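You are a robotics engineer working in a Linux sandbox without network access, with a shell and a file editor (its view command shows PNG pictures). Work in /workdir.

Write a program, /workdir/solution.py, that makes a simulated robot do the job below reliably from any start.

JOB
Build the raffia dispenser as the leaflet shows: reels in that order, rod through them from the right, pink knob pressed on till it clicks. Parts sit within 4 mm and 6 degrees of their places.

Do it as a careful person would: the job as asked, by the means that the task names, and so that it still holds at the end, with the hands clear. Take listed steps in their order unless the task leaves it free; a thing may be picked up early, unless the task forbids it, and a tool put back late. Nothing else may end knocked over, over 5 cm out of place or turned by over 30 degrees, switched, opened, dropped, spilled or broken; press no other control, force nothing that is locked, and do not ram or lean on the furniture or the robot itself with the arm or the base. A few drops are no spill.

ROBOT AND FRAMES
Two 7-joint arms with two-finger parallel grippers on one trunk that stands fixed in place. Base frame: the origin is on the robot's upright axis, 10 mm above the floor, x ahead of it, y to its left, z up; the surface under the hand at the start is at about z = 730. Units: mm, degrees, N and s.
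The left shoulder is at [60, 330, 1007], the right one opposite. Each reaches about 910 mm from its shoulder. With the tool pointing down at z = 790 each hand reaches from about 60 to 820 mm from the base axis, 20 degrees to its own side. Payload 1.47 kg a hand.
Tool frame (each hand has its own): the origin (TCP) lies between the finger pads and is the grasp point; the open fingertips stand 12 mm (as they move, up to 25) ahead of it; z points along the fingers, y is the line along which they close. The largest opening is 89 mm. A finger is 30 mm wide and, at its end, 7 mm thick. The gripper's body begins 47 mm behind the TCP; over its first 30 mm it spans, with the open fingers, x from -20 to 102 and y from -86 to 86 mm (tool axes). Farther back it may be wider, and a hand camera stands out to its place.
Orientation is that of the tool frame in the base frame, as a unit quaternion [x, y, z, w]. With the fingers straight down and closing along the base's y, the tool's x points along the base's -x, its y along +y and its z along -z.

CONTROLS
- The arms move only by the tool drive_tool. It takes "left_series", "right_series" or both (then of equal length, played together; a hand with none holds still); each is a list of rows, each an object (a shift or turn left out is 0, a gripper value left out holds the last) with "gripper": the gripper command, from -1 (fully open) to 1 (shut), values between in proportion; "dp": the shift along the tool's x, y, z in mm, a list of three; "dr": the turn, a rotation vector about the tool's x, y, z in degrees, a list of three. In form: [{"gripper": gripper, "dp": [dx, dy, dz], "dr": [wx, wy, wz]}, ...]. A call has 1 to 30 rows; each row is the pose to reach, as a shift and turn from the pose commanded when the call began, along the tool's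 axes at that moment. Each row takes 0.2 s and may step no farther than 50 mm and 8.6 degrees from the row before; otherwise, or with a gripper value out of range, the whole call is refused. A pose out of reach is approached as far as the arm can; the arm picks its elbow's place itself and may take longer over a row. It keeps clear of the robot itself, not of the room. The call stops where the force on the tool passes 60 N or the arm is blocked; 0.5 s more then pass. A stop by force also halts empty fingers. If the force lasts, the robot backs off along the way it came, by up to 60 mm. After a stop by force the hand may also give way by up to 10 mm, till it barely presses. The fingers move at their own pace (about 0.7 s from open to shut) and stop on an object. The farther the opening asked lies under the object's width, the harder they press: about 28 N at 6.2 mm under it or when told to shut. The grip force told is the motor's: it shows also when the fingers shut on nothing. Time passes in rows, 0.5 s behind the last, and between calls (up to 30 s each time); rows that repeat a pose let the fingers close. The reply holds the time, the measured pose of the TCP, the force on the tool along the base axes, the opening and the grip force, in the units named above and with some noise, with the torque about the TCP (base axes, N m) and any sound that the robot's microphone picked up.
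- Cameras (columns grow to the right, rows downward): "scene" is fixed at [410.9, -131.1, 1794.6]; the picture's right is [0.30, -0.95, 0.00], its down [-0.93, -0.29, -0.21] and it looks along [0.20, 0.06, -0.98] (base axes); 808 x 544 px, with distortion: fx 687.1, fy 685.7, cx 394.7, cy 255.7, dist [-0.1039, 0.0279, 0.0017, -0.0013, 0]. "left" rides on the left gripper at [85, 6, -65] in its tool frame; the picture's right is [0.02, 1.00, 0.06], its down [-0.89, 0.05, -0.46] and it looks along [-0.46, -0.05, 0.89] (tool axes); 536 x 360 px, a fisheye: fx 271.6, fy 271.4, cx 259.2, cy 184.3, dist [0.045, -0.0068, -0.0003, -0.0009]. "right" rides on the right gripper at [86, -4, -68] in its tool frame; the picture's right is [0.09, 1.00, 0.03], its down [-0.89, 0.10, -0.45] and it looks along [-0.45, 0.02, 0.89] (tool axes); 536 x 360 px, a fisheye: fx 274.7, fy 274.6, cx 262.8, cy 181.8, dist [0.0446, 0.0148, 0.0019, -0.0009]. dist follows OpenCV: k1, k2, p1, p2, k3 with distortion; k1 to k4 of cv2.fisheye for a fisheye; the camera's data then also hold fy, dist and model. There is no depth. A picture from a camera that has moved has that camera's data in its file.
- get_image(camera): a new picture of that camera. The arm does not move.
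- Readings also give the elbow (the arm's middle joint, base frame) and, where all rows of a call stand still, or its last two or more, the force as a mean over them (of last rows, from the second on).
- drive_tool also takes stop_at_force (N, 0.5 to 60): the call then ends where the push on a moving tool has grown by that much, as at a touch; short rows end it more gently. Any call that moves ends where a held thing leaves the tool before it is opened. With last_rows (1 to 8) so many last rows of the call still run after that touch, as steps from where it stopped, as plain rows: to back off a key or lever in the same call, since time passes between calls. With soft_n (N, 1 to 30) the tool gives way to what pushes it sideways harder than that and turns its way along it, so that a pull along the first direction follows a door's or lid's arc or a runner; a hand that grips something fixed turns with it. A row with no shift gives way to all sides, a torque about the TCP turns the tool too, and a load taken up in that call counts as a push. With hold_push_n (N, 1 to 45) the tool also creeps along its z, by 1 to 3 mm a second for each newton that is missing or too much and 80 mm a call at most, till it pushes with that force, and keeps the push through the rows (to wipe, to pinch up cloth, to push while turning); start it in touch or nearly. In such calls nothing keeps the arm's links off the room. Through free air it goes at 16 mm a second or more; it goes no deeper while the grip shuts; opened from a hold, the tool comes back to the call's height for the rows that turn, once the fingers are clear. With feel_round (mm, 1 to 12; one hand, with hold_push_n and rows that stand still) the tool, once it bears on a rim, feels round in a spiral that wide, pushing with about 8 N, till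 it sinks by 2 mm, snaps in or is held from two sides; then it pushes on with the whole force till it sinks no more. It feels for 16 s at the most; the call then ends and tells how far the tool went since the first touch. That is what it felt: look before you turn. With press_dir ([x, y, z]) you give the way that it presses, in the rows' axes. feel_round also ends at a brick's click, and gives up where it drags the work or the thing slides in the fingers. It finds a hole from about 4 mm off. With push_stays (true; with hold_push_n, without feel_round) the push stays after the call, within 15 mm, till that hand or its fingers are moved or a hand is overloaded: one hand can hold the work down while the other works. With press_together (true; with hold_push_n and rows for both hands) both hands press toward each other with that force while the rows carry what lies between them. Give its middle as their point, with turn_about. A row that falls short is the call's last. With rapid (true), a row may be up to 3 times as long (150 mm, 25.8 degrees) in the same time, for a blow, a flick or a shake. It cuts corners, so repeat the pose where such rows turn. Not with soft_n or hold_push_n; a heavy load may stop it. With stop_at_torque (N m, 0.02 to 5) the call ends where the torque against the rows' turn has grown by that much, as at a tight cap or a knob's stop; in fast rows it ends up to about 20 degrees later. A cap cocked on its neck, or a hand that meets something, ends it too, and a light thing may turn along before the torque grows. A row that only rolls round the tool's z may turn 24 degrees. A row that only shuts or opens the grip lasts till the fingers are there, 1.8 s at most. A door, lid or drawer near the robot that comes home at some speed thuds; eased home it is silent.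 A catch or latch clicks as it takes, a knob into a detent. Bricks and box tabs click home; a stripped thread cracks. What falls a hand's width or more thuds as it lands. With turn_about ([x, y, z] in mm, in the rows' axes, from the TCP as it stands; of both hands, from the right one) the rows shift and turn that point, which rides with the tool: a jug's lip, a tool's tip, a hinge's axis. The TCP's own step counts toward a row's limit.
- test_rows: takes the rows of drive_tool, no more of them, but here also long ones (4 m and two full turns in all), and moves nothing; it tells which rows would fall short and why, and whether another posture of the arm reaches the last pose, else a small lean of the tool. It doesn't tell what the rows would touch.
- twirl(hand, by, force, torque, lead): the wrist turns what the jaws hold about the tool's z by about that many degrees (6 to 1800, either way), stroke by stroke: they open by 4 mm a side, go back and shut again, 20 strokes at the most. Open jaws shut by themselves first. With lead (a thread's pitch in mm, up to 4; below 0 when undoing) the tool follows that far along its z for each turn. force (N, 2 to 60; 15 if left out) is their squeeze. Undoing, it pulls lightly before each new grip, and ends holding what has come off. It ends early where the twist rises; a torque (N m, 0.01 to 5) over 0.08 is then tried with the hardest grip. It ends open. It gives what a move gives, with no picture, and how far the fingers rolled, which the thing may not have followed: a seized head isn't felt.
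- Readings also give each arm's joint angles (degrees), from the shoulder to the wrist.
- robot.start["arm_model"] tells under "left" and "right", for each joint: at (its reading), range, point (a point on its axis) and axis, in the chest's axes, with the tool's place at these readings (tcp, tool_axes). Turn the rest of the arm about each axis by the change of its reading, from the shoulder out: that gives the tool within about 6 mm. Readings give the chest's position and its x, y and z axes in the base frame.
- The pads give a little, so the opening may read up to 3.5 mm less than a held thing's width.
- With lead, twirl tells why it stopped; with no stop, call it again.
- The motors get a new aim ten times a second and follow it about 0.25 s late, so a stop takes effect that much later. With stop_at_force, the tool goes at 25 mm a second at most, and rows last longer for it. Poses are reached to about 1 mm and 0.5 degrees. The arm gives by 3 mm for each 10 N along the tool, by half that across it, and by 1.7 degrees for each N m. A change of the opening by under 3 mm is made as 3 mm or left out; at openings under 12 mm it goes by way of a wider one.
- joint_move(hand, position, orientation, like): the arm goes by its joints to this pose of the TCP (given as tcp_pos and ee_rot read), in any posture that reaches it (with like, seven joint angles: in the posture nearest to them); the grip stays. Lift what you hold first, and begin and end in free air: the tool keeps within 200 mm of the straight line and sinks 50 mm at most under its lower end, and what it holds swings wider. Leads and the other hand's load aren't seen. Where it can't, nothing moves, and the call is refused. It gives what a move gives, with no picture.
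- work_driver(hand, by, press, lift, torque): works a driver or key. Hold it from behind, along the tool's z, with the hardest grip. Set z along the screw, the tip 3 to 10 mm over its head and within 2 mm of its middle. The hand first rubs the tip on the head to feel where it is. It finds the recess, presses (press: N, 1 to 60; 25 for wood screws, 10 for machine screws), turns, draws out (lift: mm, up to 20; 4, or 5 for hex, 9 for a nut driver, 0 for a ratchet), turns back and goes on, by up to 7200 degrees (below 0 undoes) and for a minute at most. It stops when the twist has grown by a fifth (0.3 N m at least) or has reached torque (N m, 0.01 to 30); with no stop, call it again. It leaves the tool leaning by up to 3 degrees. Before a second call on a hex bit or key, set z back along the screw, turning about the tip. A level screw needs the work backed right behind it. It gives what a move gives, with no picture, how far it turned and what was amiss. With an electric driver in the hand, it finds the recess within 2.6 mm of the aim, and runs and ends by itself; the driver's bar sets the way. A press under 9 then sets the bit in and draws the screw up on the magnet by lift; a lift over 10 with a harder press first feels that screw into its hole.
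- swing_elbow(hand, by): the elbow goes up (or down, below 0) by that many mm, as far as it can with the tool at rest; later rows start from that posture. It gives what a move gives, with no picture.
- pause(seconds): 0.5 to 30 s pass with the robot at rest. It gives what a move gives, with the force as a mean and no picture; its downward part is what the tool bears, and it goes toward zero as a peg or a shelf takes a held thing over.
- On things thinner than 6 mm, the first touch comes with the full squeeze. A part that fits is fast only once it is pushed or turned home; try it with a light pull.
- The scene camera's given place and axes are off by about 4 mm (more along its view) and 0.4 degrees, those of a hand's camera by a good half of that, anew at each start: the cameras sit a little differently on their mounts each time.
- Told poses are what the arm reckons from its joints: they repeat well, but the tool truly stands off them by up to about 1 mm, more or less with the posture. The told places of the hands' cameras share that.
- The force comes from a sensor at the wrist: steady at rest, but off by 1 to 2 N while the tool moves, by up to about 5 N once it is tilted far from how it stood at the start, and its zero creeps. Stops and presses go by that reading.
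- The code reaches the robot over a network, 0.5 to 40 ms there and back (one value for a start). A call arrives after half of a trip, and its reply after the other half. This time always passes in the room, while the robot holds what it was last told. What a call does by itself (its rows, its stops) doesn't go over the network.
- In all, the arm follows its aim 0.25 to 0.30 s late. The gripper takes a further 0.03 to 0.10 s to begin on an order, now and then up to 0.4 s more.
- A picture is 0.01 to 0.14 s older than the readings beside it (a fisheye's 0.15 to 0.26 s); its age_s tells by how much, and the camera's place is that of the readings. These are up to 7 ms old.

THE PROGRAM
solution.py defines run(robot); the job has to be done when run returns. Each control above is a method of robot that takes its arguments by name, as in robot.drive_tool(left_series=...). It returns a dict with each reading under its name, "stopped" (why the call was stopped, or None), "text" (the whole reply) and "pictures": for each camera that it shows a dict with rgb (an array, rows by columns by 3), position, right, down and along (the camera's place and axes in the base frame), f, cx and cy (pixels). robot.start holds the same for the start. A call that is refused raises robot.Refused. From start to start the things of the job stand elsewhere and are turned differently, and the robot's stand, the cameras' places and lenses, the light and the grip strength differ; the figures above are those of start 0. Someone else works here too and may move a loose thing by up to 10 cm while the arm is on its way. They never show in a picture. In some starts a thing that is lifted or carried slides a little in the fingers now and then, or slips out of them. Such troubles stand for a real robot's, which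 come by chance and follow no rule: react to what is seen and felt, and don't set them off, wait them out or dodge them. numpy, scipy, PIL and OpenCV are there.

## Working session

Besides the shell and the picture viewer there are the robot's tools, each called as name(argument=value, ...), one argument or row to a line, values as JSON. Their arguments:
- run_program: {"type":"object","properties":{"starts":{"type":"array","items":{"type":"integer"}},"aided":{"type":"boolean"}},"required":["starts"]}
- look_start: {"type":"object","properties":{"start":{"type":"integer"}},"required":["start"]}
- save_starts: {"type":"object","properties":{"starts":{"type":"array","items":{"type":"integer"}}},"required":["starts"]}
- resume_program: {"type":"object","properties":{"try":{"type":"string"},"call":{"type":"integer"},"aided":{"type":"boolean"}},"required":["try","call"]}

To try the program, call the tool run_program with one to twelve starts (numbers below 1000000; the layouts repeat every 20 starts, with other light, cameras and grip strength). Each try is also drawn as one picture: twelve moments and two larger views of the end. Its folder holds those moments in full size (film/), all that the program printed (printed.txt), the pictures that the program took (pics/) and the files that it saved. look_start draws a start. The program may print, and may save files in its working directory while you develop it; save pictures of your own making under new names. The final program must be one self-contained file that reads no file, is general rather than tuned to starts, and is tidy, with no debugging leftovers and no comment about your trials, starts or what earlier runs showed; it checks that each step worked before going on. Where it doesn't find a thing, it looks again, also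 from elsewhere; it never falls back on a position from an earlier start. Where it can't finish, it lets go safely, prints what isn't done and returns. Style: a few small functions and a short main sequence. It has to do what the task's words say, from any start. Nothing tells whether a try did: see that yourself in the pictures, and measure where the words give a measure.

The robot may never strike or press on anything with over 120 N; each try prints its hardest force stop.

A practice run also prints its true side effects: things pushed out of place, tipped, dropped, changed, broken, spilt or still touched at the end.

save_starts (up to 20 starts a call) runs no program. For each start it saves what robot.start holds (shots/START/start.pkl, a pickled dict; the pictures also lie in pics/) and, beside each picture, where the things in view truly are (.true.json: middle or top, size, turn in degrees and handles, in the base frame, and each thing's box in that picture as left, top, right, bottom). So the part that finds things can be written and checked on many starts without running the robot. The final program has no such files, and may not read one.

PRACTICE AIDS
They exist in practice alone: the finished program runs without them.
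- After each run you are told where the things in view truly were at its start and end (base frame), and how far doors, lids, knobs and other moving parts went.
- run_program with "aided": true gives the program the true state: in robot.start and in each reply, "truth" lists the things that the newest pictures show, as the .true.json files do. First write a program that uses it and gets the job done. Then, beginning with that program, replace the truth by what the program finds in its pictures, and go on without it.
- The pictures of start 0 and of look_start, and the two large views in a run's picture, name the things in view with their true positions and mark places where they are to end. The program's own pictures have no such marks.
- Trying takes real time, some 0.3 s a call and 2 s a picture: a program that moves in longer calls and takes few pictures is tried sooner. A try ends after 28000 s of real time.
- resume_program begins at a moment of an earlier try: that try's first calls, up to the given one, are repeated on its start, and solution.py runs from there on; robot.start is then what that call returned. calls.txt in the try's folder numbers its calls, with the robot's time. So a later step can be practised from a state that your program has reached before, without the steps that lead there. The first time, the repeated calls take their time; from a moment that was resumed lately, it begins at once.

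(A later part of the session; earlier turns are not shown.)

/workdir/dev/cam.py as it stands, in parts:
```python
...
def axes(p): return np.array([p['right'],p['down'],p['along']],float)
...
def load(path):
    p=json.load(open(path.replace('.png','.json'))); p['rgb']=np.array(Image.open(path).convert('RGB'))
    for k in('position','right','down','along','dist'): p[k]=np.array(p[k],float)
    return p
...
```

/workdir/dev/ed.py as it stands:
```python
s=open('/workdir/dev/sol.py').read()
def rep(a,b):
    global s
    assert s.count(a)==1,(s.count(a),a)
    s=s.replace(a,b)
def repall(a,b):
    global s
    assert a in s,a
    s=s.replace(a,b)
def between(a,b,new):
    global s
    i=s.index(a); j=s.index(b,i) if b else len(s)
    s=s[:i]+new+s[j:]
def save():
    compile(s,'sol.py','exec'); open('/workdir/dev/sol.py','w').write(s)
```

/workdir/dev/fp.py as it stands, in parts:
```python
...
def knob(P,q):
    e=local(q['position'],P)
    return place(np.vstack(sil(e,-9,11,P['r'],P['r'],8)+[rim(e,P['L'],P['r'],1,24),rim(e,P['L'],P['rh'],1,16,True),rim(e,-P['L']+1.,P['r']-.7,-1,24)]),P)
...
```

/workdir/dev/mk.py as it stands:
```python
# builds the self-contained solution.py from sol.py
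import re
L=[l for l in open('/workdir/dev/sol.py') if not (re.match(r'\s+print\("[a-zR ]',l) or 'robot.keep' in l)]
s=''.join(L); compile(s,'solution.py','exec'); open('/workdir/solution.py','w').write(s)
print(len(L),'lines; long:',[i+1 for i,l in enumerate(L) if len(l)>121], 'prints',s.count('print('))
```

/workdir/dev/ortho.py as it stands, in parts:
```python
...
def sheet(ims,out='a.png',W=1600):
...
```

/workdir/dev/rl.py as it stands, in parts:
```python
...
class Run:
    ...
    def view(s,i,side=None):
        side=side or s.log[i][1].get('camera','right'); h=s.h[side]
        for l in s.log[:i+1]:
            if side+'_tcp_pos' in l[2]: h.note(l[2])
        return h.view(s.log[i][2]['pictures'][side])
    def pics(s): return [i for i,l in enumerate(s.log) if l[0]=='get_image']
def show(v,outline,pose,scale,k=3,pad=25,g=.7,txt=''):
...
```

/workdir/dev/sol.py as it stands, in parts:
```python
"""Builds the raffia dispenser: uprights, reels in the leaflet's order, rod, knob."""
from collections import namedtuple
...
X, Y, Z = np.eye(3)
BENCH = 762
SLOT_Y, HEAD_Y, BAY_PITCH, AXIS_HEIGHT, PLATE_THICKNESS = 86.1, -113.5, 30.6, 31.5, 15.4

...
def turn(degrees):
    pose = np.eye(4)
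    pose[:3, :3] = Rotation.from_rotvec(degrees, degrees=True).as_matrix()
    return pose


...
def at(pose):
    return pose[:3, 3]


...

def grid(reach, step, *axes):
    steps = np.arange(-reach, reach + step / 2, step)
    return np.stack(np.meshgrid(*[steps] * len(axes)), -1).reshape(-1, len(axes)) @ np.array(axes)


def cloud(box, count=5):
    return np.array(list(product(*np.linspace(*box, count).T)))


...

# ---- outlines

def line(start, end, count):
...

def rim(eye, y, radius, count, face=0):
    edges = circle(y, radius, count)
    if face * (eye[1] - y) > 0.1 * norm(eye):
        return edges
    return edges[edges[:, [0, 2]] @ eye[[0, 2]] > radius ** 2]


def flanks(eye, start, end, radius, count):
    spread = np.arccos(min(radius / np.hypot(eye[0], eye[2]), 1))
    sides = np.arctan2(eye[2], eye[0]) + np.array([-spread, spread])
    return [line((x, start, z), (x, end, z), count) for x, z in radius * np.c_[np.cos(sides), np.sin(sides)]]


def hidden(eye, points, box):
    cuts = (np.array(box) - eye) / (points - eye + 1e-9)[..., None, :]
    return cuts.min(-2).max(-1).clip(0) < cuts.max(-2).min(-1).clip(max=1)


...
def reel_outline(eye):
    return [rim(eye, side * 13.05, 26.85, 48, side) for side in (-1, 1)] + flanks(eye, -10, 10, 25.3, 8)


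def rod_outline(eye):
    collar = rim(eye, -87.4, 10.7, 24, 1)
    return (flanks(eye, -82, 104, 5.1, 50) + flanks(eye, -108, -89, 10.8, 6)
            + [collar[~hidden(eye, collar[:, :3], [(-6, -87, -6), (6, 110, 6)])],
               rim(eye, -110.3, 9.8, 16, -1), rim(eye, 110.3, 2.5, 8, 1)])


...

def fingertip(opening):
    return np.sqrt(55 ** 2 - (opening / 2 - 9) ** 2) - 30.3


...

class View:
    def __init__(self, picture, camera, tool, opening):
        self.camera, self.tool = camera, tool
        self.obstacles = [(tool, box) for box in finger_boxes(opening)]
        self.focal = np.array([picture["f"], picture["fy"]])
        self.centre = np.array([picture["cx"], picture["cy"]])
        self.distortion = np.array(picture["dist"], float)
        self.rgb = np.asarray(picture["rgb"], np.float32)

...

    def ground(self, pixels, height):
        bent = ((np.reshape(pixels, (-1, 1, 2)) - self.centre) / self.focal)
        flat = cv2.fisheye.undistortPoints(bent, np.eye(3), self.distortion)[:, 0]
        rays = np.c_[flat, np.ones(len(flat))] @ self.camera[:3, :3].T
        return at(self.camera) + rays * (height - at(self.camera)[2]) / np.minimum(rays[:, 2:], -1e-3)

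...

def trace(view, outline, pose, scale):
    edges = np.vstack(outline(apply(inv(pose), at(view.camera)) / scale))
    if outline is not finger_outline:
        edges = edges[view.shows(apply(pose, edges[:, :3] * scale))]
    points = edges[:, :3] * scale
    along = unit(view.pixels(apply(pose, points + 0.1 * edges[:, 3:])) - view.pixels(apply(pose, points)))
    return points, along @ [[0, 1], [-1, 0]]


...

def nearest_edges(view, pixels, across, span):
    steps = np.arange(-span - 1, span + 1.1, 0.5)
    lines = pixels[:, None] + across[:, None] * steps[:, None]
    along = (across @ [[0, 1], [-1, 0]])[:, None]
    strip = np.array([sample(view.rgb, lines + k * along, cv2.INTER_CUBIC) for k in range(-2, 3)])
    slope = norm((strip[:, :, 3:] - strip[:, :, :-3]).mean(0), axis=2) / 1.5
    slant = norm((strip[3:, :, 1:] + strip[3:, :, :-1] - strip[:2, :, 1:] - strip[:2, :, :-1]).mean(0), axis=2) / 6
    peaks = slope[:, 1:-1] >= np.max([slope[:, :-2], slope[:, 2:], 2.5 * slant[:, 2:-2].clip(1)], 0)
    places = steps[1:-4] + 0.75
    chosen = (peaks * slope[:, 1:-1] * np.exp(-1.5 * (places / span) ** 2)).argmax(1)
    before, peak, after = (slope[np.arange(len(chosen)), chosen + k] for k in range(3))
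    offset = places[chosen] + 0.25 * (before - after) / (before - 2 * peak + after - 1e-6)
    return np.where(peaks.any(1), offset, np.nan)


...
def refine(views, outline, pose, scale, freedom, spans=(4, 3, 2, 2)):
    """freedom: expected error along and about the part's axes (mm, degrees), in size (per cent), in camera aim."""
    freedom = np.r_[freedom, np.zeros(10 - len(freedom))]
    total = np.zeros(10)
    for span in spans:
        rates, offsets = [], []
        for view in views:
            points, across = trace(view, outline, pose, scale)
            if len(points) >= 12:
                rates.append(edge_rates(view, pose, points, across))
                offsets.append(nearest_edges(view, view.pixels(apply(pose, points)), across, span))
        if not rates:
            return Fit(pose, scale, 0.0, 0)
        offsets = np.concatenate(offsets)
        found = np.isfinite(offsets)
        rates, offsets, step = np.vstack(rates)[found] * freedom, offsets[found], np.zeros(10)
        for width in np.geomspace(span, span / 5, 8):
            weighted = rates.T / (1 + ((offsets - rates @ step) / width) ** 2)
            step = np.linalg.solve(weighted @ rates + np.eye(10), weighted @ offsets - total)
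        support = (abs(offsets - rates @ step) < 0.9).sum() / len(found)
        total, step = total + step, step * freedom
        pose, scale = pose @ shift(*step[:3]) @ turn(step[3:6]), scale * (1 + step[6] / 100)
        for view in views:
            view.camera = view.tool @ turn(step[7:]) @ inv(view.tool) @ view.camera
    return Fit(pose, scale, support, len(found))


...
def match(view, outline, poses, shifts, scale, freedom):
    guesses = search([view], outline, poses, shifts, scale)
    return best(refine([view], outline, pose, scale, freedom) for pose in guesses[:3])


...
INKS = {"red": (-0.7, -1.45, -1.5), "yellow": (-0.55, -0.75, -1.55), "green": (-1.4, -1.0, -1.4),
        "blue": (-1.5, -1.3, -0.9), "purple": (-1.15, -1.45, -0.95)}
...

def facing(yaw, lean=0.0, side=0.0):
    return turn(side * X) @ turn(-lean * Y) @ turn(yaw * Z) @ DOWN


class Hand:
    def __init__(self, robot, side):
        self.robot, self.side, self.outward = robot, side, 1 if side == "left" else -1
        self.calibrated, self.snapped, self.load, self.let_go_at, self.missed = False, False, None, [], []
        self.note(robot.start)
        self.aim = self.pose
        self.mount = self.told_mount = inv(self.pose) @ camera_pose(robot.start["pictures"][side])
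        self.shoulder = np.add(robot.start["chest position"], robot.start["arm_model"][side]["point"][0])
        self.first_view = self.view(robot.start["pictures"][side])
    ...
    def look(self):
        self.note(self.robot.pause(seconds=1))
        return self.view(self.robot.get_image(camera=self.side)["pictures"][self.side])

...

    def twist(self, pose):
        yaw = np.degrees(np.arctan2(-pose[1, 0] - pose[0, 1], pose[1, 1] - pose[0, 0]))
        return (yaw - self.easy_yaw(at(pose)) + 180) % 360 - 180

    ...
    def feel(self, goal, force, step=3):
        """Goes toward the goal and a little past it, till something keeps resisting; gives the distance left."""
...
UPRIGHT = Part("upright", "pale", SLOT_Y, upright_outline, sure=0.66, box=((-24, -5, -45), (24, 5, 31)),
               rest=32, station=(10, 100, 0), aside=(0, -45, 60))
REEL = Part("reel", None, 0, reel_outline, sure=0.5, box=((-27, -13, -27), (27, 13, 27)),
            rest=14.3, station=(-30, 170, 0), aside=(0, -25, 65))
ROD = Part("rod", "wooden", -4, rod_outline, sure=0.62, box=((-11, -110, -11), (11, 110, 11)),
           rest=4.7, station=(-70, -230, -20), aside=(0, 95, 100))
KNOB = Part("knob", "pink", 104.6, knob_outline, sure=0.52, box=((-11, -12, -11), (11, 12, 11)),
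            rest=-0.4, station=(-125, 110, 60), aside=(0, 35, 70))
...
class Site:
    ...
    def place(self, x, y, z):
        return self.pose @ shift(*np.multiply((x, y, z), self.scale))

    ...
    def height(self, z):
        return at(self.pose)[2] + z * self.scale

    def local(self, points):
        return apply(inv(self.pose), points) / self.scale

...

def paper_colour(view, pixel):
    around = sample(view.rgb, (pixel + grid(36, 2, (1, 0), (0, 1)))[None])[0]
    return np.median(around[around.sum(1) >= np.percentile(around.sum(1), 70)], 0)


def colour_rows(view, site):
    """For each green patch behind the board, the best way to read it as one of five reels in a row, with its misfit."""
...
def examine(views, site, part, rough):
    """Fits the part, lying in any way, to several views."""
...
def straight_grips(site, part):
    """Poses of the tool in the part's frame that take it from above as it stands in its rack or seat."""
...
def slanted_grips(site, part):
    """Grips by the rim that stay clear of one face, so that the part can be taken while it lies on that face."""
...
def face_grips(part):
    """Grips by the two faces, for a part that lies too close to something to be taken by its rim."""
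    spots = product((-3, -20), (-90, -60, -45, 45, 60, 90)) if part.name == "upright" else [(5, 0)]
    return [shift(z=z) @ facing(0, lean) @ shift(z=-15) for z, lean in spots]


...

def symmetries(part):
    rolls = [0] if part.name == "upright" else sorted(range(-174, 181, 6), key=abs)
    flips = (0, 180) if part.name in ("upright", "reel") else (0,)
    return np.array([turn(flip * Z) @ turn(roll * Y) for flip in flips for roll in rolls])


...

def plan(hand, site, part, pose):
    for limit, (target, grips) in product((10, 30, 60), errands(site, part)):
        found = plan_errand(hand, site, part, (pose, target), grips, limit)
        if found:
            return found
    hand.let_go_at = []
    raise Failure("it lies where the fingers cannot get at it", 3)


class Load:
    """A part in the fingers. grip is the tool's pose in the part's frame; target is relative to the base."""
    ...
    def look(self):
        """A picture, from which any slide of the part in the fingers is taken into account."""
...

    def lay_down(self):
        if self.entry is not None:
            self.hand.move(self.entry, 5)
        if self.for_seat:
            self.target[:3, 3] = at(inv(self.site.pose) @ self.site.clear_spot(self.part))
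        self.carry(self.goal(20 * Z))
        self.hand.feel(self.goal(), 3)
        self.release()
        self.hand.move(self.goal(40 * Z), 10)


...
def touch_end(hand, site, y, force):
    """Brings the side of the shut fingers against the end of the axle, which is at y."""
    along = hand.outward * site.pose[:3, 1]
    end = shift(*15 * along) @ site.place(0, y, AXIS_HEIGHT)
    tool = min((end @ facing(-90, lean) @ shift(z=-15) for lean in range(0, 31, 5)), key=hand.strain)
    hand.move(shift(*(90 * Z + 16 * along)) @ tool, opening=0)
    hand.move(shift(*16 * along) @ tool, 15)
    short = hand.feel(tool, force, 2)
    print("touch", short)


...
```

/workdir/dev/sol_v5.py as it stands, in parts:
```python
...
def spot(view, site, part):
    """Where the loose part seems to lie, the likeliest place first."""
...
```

```bash
cd /workdir/dev; cat > e.py <<'E'
from ed import *
rep('''    return [rim(eye, side * 13.05, 26.85, 48, side) for side in (-1, 1)] + flanks(eye, -10, 10, 25.3, 8)''',
'''    faces = [rim(eye, side * 13.05, 26.85, 48, side) for side in (-1, 1)]
    return faces + [rim(eye, np.copysign(11.25, eye[1]), 26.85, 48)] + flanks(eye, -10, 10, 26.1, 8)''')
save()
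E
python e.py; cat > t36.py <<'E'
from rl import *
from multiprocessing import Pool
import re,sol_v9
def job(a):
    r=Run(*a); out=[]; n=0; pk=0; pics=[]; L={}
    for l in open(r.dir+'/out.txt'):
        if l.startswith('  #'):
            n=int(l.split()[0][1:])
            if ' pic ' in l: pics.append(n)
        if l.startswith('KEEP'):
            pk=int(l.split()[1]); d=pickle.load(open(r.dir+'/%d.pkl'%pk,'rb')); site=d[6]; r.h['right'].mount=d[0]
        v=list(map(float,re.findall(r'-?\d+\.?\d*',l)))
        if l.startswith('plan'): g=int(v[0])
        if l.startswith('examined reel') and a[0]!=30:
            c=list(INKS)[pk-2]; f=examine([r.view(i) for i in pics[-max(int(v[-1]),2):]],site,REEL._replace(colour=c),at(site.place(*v[:3])))
            T=[t for t in r.log[n][2]['truth'] if t['name'].startswith(c+' raffia')]
            out.append('ex %.2f>%.2f(%s)'%(v[-2],f.support,round(norm(at(f.pose)-T[0]['centre'])) if T else '?'))
        if l.startswith('gripped reel') and a[0] in(22,30):
            part=REEL; grip=(straight_grips(site,part)+slanted_grips(site,part)+face_grips(part))[g]; view=r.view(n)
            ld=Load.__new__(Load); ld.site,ld.part,ld.grip=site,part,grip
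            ld.seen=inv(view.tool)@refine([view],part.outline,view.tool@inv(grip),site.scale,(1,1,1,.4,.4,.7),(6,4,3,2,2)).pose
        if l.startswith('held reel') and a[0] in(22,30):
            ld.hand=types.SimpleNamespace(look=lambda:r.view(n)); o=io.StringIO()
            with contextlib.redirect_stdout(o): ld.look()
            w=o.getvalue()
            if w.split()[2]!='0' or l.split()[2]!='0': out.append('\n  old '+l.strip()+'\n  new '+w.strip())
    return a,out
jobs=[(24,127),(24,130),(28,127),(28,139),(28,142),(29,154)]+[(n,d.split('start')[1]) for n in(22,30) for d in glob.glob('/workdir/runs/%03d_*'%n)]
with Pool(4) as p:
    for a,o in p.imap(job,jobs):
        if o: print(a,*o)
E
OMP_NUM_THREADS=1 timeout 560 python t36.py
```

```text
(24, 127) ex 0.65>0.77(1) ex 0.57>0.71(1) ex 0.56>0.74(1) ex 0.67>0.81(1) ex 0.65>0.82(1) ex 0.67>0.79(1)
(24, 130) ex 0.67>0.79(1) ex 0.65>0.78(1) ex 0.72>0.77(1) ex 0.58>0.65(1) ex 0.60>0.78(1) ex 0.62>0.76(1)
(28, 127) ex 0.69>0.82(1) ex 0.67>0.75(1) ex 0.69>0.83(1) ex 0.72>0.82(1) ex 0.69>0.76(1) ex 0.71>0.79(1) ex 0.71>0.78(2) ex 0.73>0.83(1) ex 0.71>0.83(1)
(28, 139) ex 0.74>0.89(1) ex 0.70>0.81(1) ex 0.73>0.87(1) ex 0.81>0.86(1) ex 0.71>0.86(1) ex 0.70>0.81(1)
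(28, 142) ex 0.68>0.82(0) ex 0.71>0.86(1) ex 0.73>0.85(0) ex 0.65>0.80(1) ex 0.62>0.84(1)
(29, 154) ex 0.75>0.85(0) ex 0.72>0.88(0) ex 0.71>0.85(1) ex 0.71>0.86(0) ex 0.76>0.91(1)
(22, '106') 
  old held reel 2 [0.3  0.6  0.73] [ 0.01 -0.29  2.77] [ 0.54  0.   -0.02]
  new held reel 1 [0.38 0.67 0.7 ] [ 0.   -0.02  3.11] [ 0.03 -0.   -0.03] 
  old held reel 2 [0.12 0.51 0.69] [-0.03 -0.64  2.38] [ 0.99  0.01 -0.05]
  new held reel 0 [0.52 0.5  0.61] [-0.01 -0.92  1.41] [ 0.   -0.    0.12]
(22, '113') ex 0.73>0.82(1) 
  old held reel 2 [0.23 0.32 0.53] [ 0.23 -4.1   3.21] [ 5.37  0.03 -0.08]
  new held reel 1 [0.2  0.71 0.77] [ 0.08 -0.09  6.99] [ 0.01 -0.   -0.  ]
(22, '112') 
  old held reel 2 [0.22 0.35 0.61] [ -0.17   2.48 -11.79] [ 2.55 -0.01  0.05]
  new held reel 1 [0.24 0.79 0.79] [ -0.31   0.14 -16.52] [ 0.05 -0.    0.14] 
  old held reel 2 [0.35 0.42 0.58] [-0.08 -2.44 -4.56] [ 0.15 -0.    0.02]
  new held reel 0 [0.72 0.68 0.71] [0.03 0.   0.05] [ 0.02 -0.    0.1 ] 
  old held reel 1 [0.48 0.7  0.73] [ 0.   -0.03  2.19] [ 0.03 -0.    0.04]
  new held reel 1 [0.5  0.77 0.8 ] [0.01 0.07 2.33] [ 0.01 -0.    0.06] 
  old held reel 2 [0.24 0.32 0.76] [ 0.04 -0.65  4.42] [ 2.19  0.04 -0.02]
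  new held reel 1 [0.25 0.78 0.82] [-0.02  0.07  4.84] [ 0.01 -0.    0.17]
(30, '212') 
  old held reel 2 [0.12 0.6  0.74] [ 0.18 -0.2   4.35] [ 1.52  0.01 -0.27]
  new held reel 1 [0.15 0.69 0.73] [-0.01  0.07  4.51] [ 0.02 -0.   -0.02]
```

```bash
cd /workdir/dev; sed -i 's/reel_outline, sure=0.5,/reel_outline, sure=0.55,/' sol.py; cat > t37.py <<'E'
from rl import *
import re
ims=[]
for k,part in (220,ROD),(212,ROD),(211,KNOB),(213,KNOB),(216,UPRIGHT):
    r=Run(30,k); d=pickle.load(open(r.dir+'/7.pkl','rb')); site=d[6]; r.h['right'].mount=d[0]; c=[]
    for l in open(r.dir+'/out.txt'):
        if l.startswith('  #'): n=int(l.split()[0][1:])
        if l.startswith('close '+part.name): c.append((float(l.split()[-1]),n,list(map(float,re.findall(r'-?\d+\.?\d*',l)))))
    s,n,v=min(c); view=r.view(n); f=refine([view],part.outline,site.place(*v[:3])@turn(v[3:6]),site.scale,(3,3,.5,0,0,3))
    ims.append(show(view,part.outline,f.pose,site.scale,k={'rod':2,'knob':5,'upright':2}[part.name],pad=12,txt='%d %.2f'%(k,f.support)))
sheet(ims,W=1500)
E
python t37.py
```

```text
(no output)
```

View /workdir/dev/a.png

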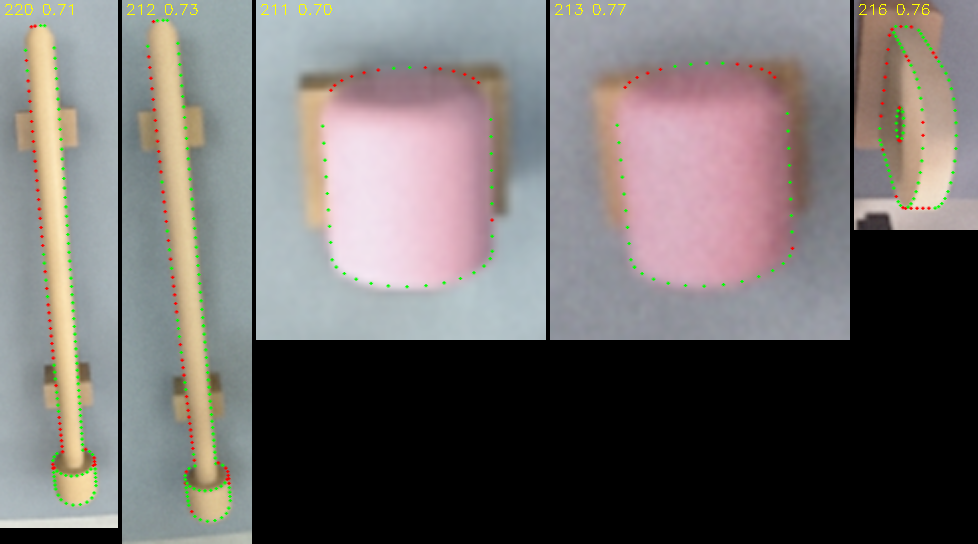

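```bash
cd /workdir/dev; cat > t38.py <<'E'
from rl import *
from multiprocessing import Pool
import re
def job(a):
    r=Run(*a); d=pickle.load(open(r.dir+'/7.pkl','rb')); site=d[6]; r.h['right'].mount=d[0]
    for l in open(r.dir+'/out.txt'):
        if l.startswith('  #'): n=int(l.split()[0][1:])
        if l.startswith('close rod'): v=list(map(float,re.findall(r'-?\d+\.?\d*',l))); break
    view=r.view(n); out=[]
    for rad in 4.7,4.8,4.9,5.0,5.1:
        o=lambda eye:flanks(eye,-82,104,rad,50)+rod_outline(eye)[2:]
        f=match(view,o,[site.place(*v[:2],ROD.rest)@turn(v[3:6])],grid(4,1,X,Y),site.scale,(3,3,.5,0,0,3)); out.append([f.support,*site.local(at(f.pose))])
    return out
with Pool(4) as p: A=np.array(p.map(job,[(n,d.split('start')[1]) for n in(22,30) for d in glob.glob('/workdir/runs/%03d_*'%n)]))
for j in range(5): print(np.percentile(A[:,j,0],[0,10,50]),A[:,j,1:].mean(0),A[:,j,1:].std(0))
E
OMP_NUM_THREADS=1 python t38.py
```

```text
[0.68 0.72 0.9 ] [-125.24 -262.41    4.73] [0.92 1.03 0.1 ]
[0.71 0.79 0.92] [-125.31 -262.42    4.74] [0.93 1.04 0.1 ]
[0.72 0.79 0.92] [-125.34 -262.46    4.7 ] [0.94 1.02 0.1 ]
[0.73 0.75 0.92] [-125.37 -262.49    4.65] [0.93 1.   0.09]
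[0.69 0.79 0.91] [-125.39 -262.54    4.6 ] [0.94 1.   0.07]
```

```bash
cd /workdir/dev; sed -i 's/flanks(eye, -82, 104, 5.1, 50)/flanks(eye, -82, 104, 5, 50)/' sol.py; cat > t39.py <<'E'
from rl import *
from multiprocessing import Pool
def job(a):
    r=Run(*a); d=pickle.load(open(r.dir+'/0.pkl','rb')); site=d[6]; r.h['right'].mount=d[0]; out=[]
    for l in open(r.dir+'/out.txt'):
        if l.startswith('  #'): n=int(l.split()[0][1:])
        if l.startswith('leaflet'):
            R=list(colour_rows(r.view(n),site)); out.append('%.2f/%.2f'%(min([m for m,o in R if o==tuple(INKS)],default=9),min([m for m,o in R if o!=tuple(INKS)],default=9)))
    return a[1]+':'+','.join(out)
with Pool(4) as p: print(*p.map(job,[(n,d.split('start')[1]) for n in(22,23,24,28,29,30) for d in glob.glob('/workdir/runs/%03d_*'%n)]))
E
OMP_NUM_THREADS=1 python t39.py
```

```text
106:0.17/0.43 96:0.10/0.36 97:0.18/0.44 104:0.17/0.43 113:0.29/0.50,0.27/0.49 103:0.07/0.36 108:0.11/0.39 112:0.15/0.40 101:0.13/0.39 94:0.16/0.41 62:0.07/0.37 120:0.14/0.40 71:0.11/0.38 63:0.26/0.46,0.29/0.45 127:0.16/0.41 139:0.20/0.40 121:0.28/0.44,0.25/0.47 130:0.20/0.44 152:0.17/0.42 139:0.20/0.40 127:0.15/0.41 142:0.08/0.39 152:0.17/0.41 154:0.19/0.42 214:0.11/0.37 216:0.16/0.42 215:0.26/0.44,0.28/0.47 219:0.11/0.38 217:0.17/0.40 213:0.08/0.43 220:0.30/0.51,0.30/0.54,0.28/0.49 211:0.11/0.39 200:0.14/0.40 210:0.10/0.37 218:0.27/0.47,0.26/0.46 212:0.17/0.42
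```

```bash
cd /workdir/dev; cat > t40.py <<'E'
from rl import *
for a in (30,212),(22,108):
    r=Run(*a); site=pickle.load(open(r.dir+'/8.pkl','rb'))[6]
    for l in open(r.dir+'/out.txt'):
        if l.startswith('  #'): n=int(l.split()[0][1:])
        if 'missed' in l: break
    for i in range(n-11,n+8):
        name,k,rep=r.log[i]
        if 'left_tcp_pos' not in rep or name=='pause': continue
        T=[t for t in rep.get('truth',[]) if 'knob' in t['name']]
        print(i,name[:5],site.local(rep['left_tcp_pos']).round(),rep['left_opening'],rep['left_force'],rep['stopped'] and 'STOP',[(site.local(t['centre']).round(),t['tilt']) for t in T] if name=='get_image' else '',rep['text'].partition('heard')[2][:40])
E
python t40.py
```

```text
230 joint [-126.  109.  189.] 88.8 [-0.1, 0.3, -0.3] None  
233 drive [-124.  101.   93.] 46.4 [0.2, 0.1, 0.4] None  
238 drive [-125.   65.   93.] 32.4 [-0.3, 0.2, -0.2] None  
239 drive [-125.   64.   67.] 32.4 [0.2, -0.1, 0.1] None  
240 drive [-125.   65.   20.] 32.4 [0.1, 0.0, 0.0] None  
241 drive [-125.   64.   20.] 0.0 [-0.2, 0.2, 0.0] None  
243 drive [-124.   65.  170.] 0.0 [0.1, 0.4, -0.3] None  
244 joint [-120.  399.  241.] 0.0 [0.2, 0.0, -0.3] None  
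246 drive [-120.  399.  241.] 0.0 [0.2, 0.2, -0.1] None  
247 joint [-120.  399.  241.] 0.0 [-0.1, 0.2, -0.1] None  
248 drive [-120.  399.  241.] 0.0 [0.0, 0.5, 0.2] None  
229 joint [-125.  111.  191.] 88.7 [-0.4, 0.0, -0.2] None  
232 drive [-127.   98.   97.] 46.0 [0.2, 0.0, 0.1] None  
237 drive [-127.   58.   97.] 31.2 [0.3, 0.0, -0.1] None  
238 drive [-127.   59.   70.] 31.2 [-0.4, 0.0, 0.3] None  
239 drive [-127.   59.   21.] 30.8 [-0.3, 0.3, 0.1] None  
240 drive [-127.   59.   22.] 0.0 [-0.1, 0.5, 0.3] None  
242 drive [-128.   59.  170.] 0.0 [0.0, 0.5, -0.1] None  
243 joint [-120.  400.  240.] 0.0 [-0.4, 0.1, -0.3] None  
245 drive [-119.  400.  240.] 0.0 [-0.5, 0.0, -0.2] None  
246 joint [-120.  400.  240.] 0.0 [-0.3, 0.2, -0.1] None  
247 drive [-120.  399.  240.] 0.0 [-0.2, 0.3, -0.1] None  
```

```bash
cd /workdir/dev; cp sol.py sol_v10.py; cat > e.py <<'E'
import ed
from ed import *
import re
rep('''"""Builds the raffia dispenser: uprights, reels in the leaflet's order, rod, knob."""''',
'''"""Builds the raffia dispenser: uprights, reels in the leaflet's order, rod from the right, knob from the left.

Things are found by their colour in the hands' cameras and then measured by laying their outline on the picture's
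edges. Poses are 4 x 4 matrices in the robot's base frame, in mm. A part's y axis runs along the dispenser's axle.
"""''')
rep('''BENCH = 762
''','''BENCH = 762  # a rough height of the kit, good only for a first sighting
''')
rep('''    short = hand.feel(tool, force, 2)
    print("touch", short)
''','''    hand.feel(tool, force, 2)
''')
rep("# ---- outlines\n","# ---- outlines: rows of (point, direction) along the edges that show from the eye, in the part's own frame\n")
docs={
'def grid(':'Shifts of up to the reach either way along each of the axes.',
'def cloud(':'Points spread through a box, which is given by two opposite corners.',
'def rim(':'A circle round the y axis: all of it if its face is turned to the eye, else its near side.',
'def flanks(':'The two lines along which a cylinder round the y axis turns away from the eye.',
'def hidden(':'Which of the points the box hides from the eye.',
'def fingertip(':'How far the fingertips stand ahead of the TCP at this opening.',
'class View:':"A picture from a hand's fisheye camera, with the things that block its sight.",
'    def ground(':'Where the rays through the pixels meet the level at that height.',
'def trace(':"The outline's visible points, and the picture's direction across the edge at each.",
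'def nearest_edges(':'How many pixels across from each point the plainest edge within the span lies; NaN where there is none.',
'class Hand:':'One arm with its camera. pose is where it was measured, aim where it was last told to be.',
'    def twist(':'How far the pose turns the wrist from the middle of its range.',
'def facing(':'The tool pointing down, turned by yaw, with the fingers leaned forward and to the left.',
'def symmetries(':'Turns that leave the part looking and fitting the same, the smallest first.',
'def plan(':"The grip, the part's pose as gripped and its target; awkward grips come only after all easy ones.",
'    def lay_down(':'Sets the part down on the clear spot.',
'def paper_colour(':None,
}
for head,doc in docs.items():
    if doc is None: continue
    i=ed.s.index('\n'+head)+1; j=ed.s.index('\n',i)+1; ind=' '*(len(head)-len(head.lstrip())+4)
    assert not ed.s[j:].lstrip().startswith('"""'),head
    ed.s=ed.s[:j]+ind+'"""'+doc+'"""\n'+('\n' if head.startswith('class') else '')+ed.s[j:]
rep('''    """freedom: expected error along and about the part's axes (mm, degrees), in size (per cent), in camera aim."""''',
'''    """Fits the outline to the views' edges; the fit's support is the share of its points that lie on an edge.

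    freedom: the expected error along and about the part's axes (mm, degrees), in size (per cent), in camera aim.
    """''')
save()
E
python e.py; python mk.py; python -m pyflakes ../solution.py; python - <<'E'
import ast
src=open('/workdir/solution.py').read(); t=ast.parse(src)
names=[n.id for n in ast.walk(t) if isinstance(n,ast.Name) and isinstance(n.ctx,ast.Load)]+[n.attr for n in ast.walk(t) if isinstance(n,ast.Attribute) and isinstance(n.ctx,ast.Load)]
for n in ast.walk(t):
    if isinstance(n,(ast.FunctionDef,ast.ClassDef)) and n.name not in names: print('unused',n.name)
    if isinstance(n,(ast.Import,ast.ImportFrom)):
        for a in n.names:
            if (a.asname or a.name) not in names: print('unused import',a.name)
    if isinstance(n,ast.Attribute) and isinstance(n.ctx,ast.Store) and n.attr not in names: print('attr',n.attr)
    if isinstance(n,ast.FunctionDef):
        L={m.id for m in ast.walk(n) if isinstance(m,ast.Name) and isinstance(m.ctx,ast.Load)}
        S={m.id for m in ast.walk(n) if isinstance(m,ast.Name) and isinstance(m.ctx,ast.Store)}|{a.arg for a in n.args.args}
        if S-L-{'_','self'}: print(n.name,S-L)
        if n.end_lineno-n.lineno>20: print('long',n.name,n.end_lineno-n.lineno)
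E
grep -n "#" ../solution.py; tail -62 ../solution.py
```

```text
1178 lines; long: [] prints 5
unused import KDTree
finger_outline {'eye'}
long refine 27
unused run
19:BENCH = 762  # a rough height of the kit, good only for a first sighting
89:# ---- outlines: rows of (point, direction) along the edges that show from the eye, in the part's own frame
198:# ---- seeing
408:# ---- moving
550:# ---- the kit
552:# Sizes are in mm for a kit of scale 1; places are taken from the middle of the base's top, with y along the axle.
553:# y: the seat along the axle; sure: the share of the outline that must show; rest: the height in the rack;
554:# station (x, y, yaw) and aside (from the part): where the hand goes for a first and for a close look.
788:# ---- gripping
997:# ---- the steps

def park(hand, site):
    hand.unfold(site.place(-120, 175 + 225 * hand.outward, 240) @ facing(30 + 30 * hand.outward))


def recover(hand, site):
    """Lets go safely and takes the hand out of the way."""
    hand.note(hand.robot.pause(seconds=0.5))
    hand.aim = hand.pose
    with suppress(Failure):
        if hand.load:
            hand.load.lay_down()
    hand.load = None
    if hand.holding:
        hand.grip(hand.opening + 14)
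    with suppress(Failure):
        hand.rise(site.height(170), 15)
    with suppress(Failure):
        park(hand, site)


def fit_part(step, hands, site, part):
    """Does the step, over again if need be, till the part is seen in its seat."""
    patience = 7
    while patience > 0:
        trouble = Failure("it does not sit home")
        try:
            step(*hands, site, part)
        except (Failure, hands[0].robot.Refused) as failure:
            print("Trouble with the %s %s: %s." % (part.colour, part.name, failure))
            trouble = failure
            for hand in reversed(hands):
                recover(hand, site)
        fallen = isinstance(trouble, Slip) and part.name == "reel"
        if not fallen and confirm(hands[0], site, part) and (part is not KNOB or hands[-1].snapped):
            site.fitted.append(part)
            hands[0].let_go_at = []
            return
        patience -= getattr(trouble, "weight", 1)
    raise Failure("the %s %s could not be fitted (%s)" % (part.colour, part.name, trouble))


def steps(right, left, order):
    for y in -SLOT_Y, SLOT_Y:
        yield stand_upright, [right], UPRIGHT._replace(y=y)
    for bay, colour in enumerate(order):
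        yield lay_reel, [right], REEL._replace(colour=colour, y=(2 - bay) * BAY_PITCH)
    yield thread_rod, [right], ROD
    yield press_knob, [right, left], KNOB


def run(robot):
    right, left = Hand(robot, "right"), Hand(robot, "left")
    missing = ["upright"] * 2 + ["reel"] * len(INKS) + ["rod", "knob"]
    try:
        site = find_site(right, left)
        for step, hands, part in steps(right, left, read_leaflet(right, site)):
            fit_part(step, hands, site, part)
            missing.remove(part.name)
        right.rise(site.height(220))
    except (Failure, robot.Refused) as failure:
        print("Not finished: %s. Still to be fitted: %s." % (failure, ", ".join(missing) or "nothing"))
python3.13: No module named pyflakes
```

```bash
cd /workdir/dev; sed -i '/^from scipy.spatial import KDTree/d' sol.py; python mk.py; cp sol.py sol_v11.py; cp ../solution.py final_v11.py; md5sum ../solution.py
```

```text
1177 lines; long: [] prints 5
e22dc32344b566c346ec747dd1cd6265  ../solution.py
```

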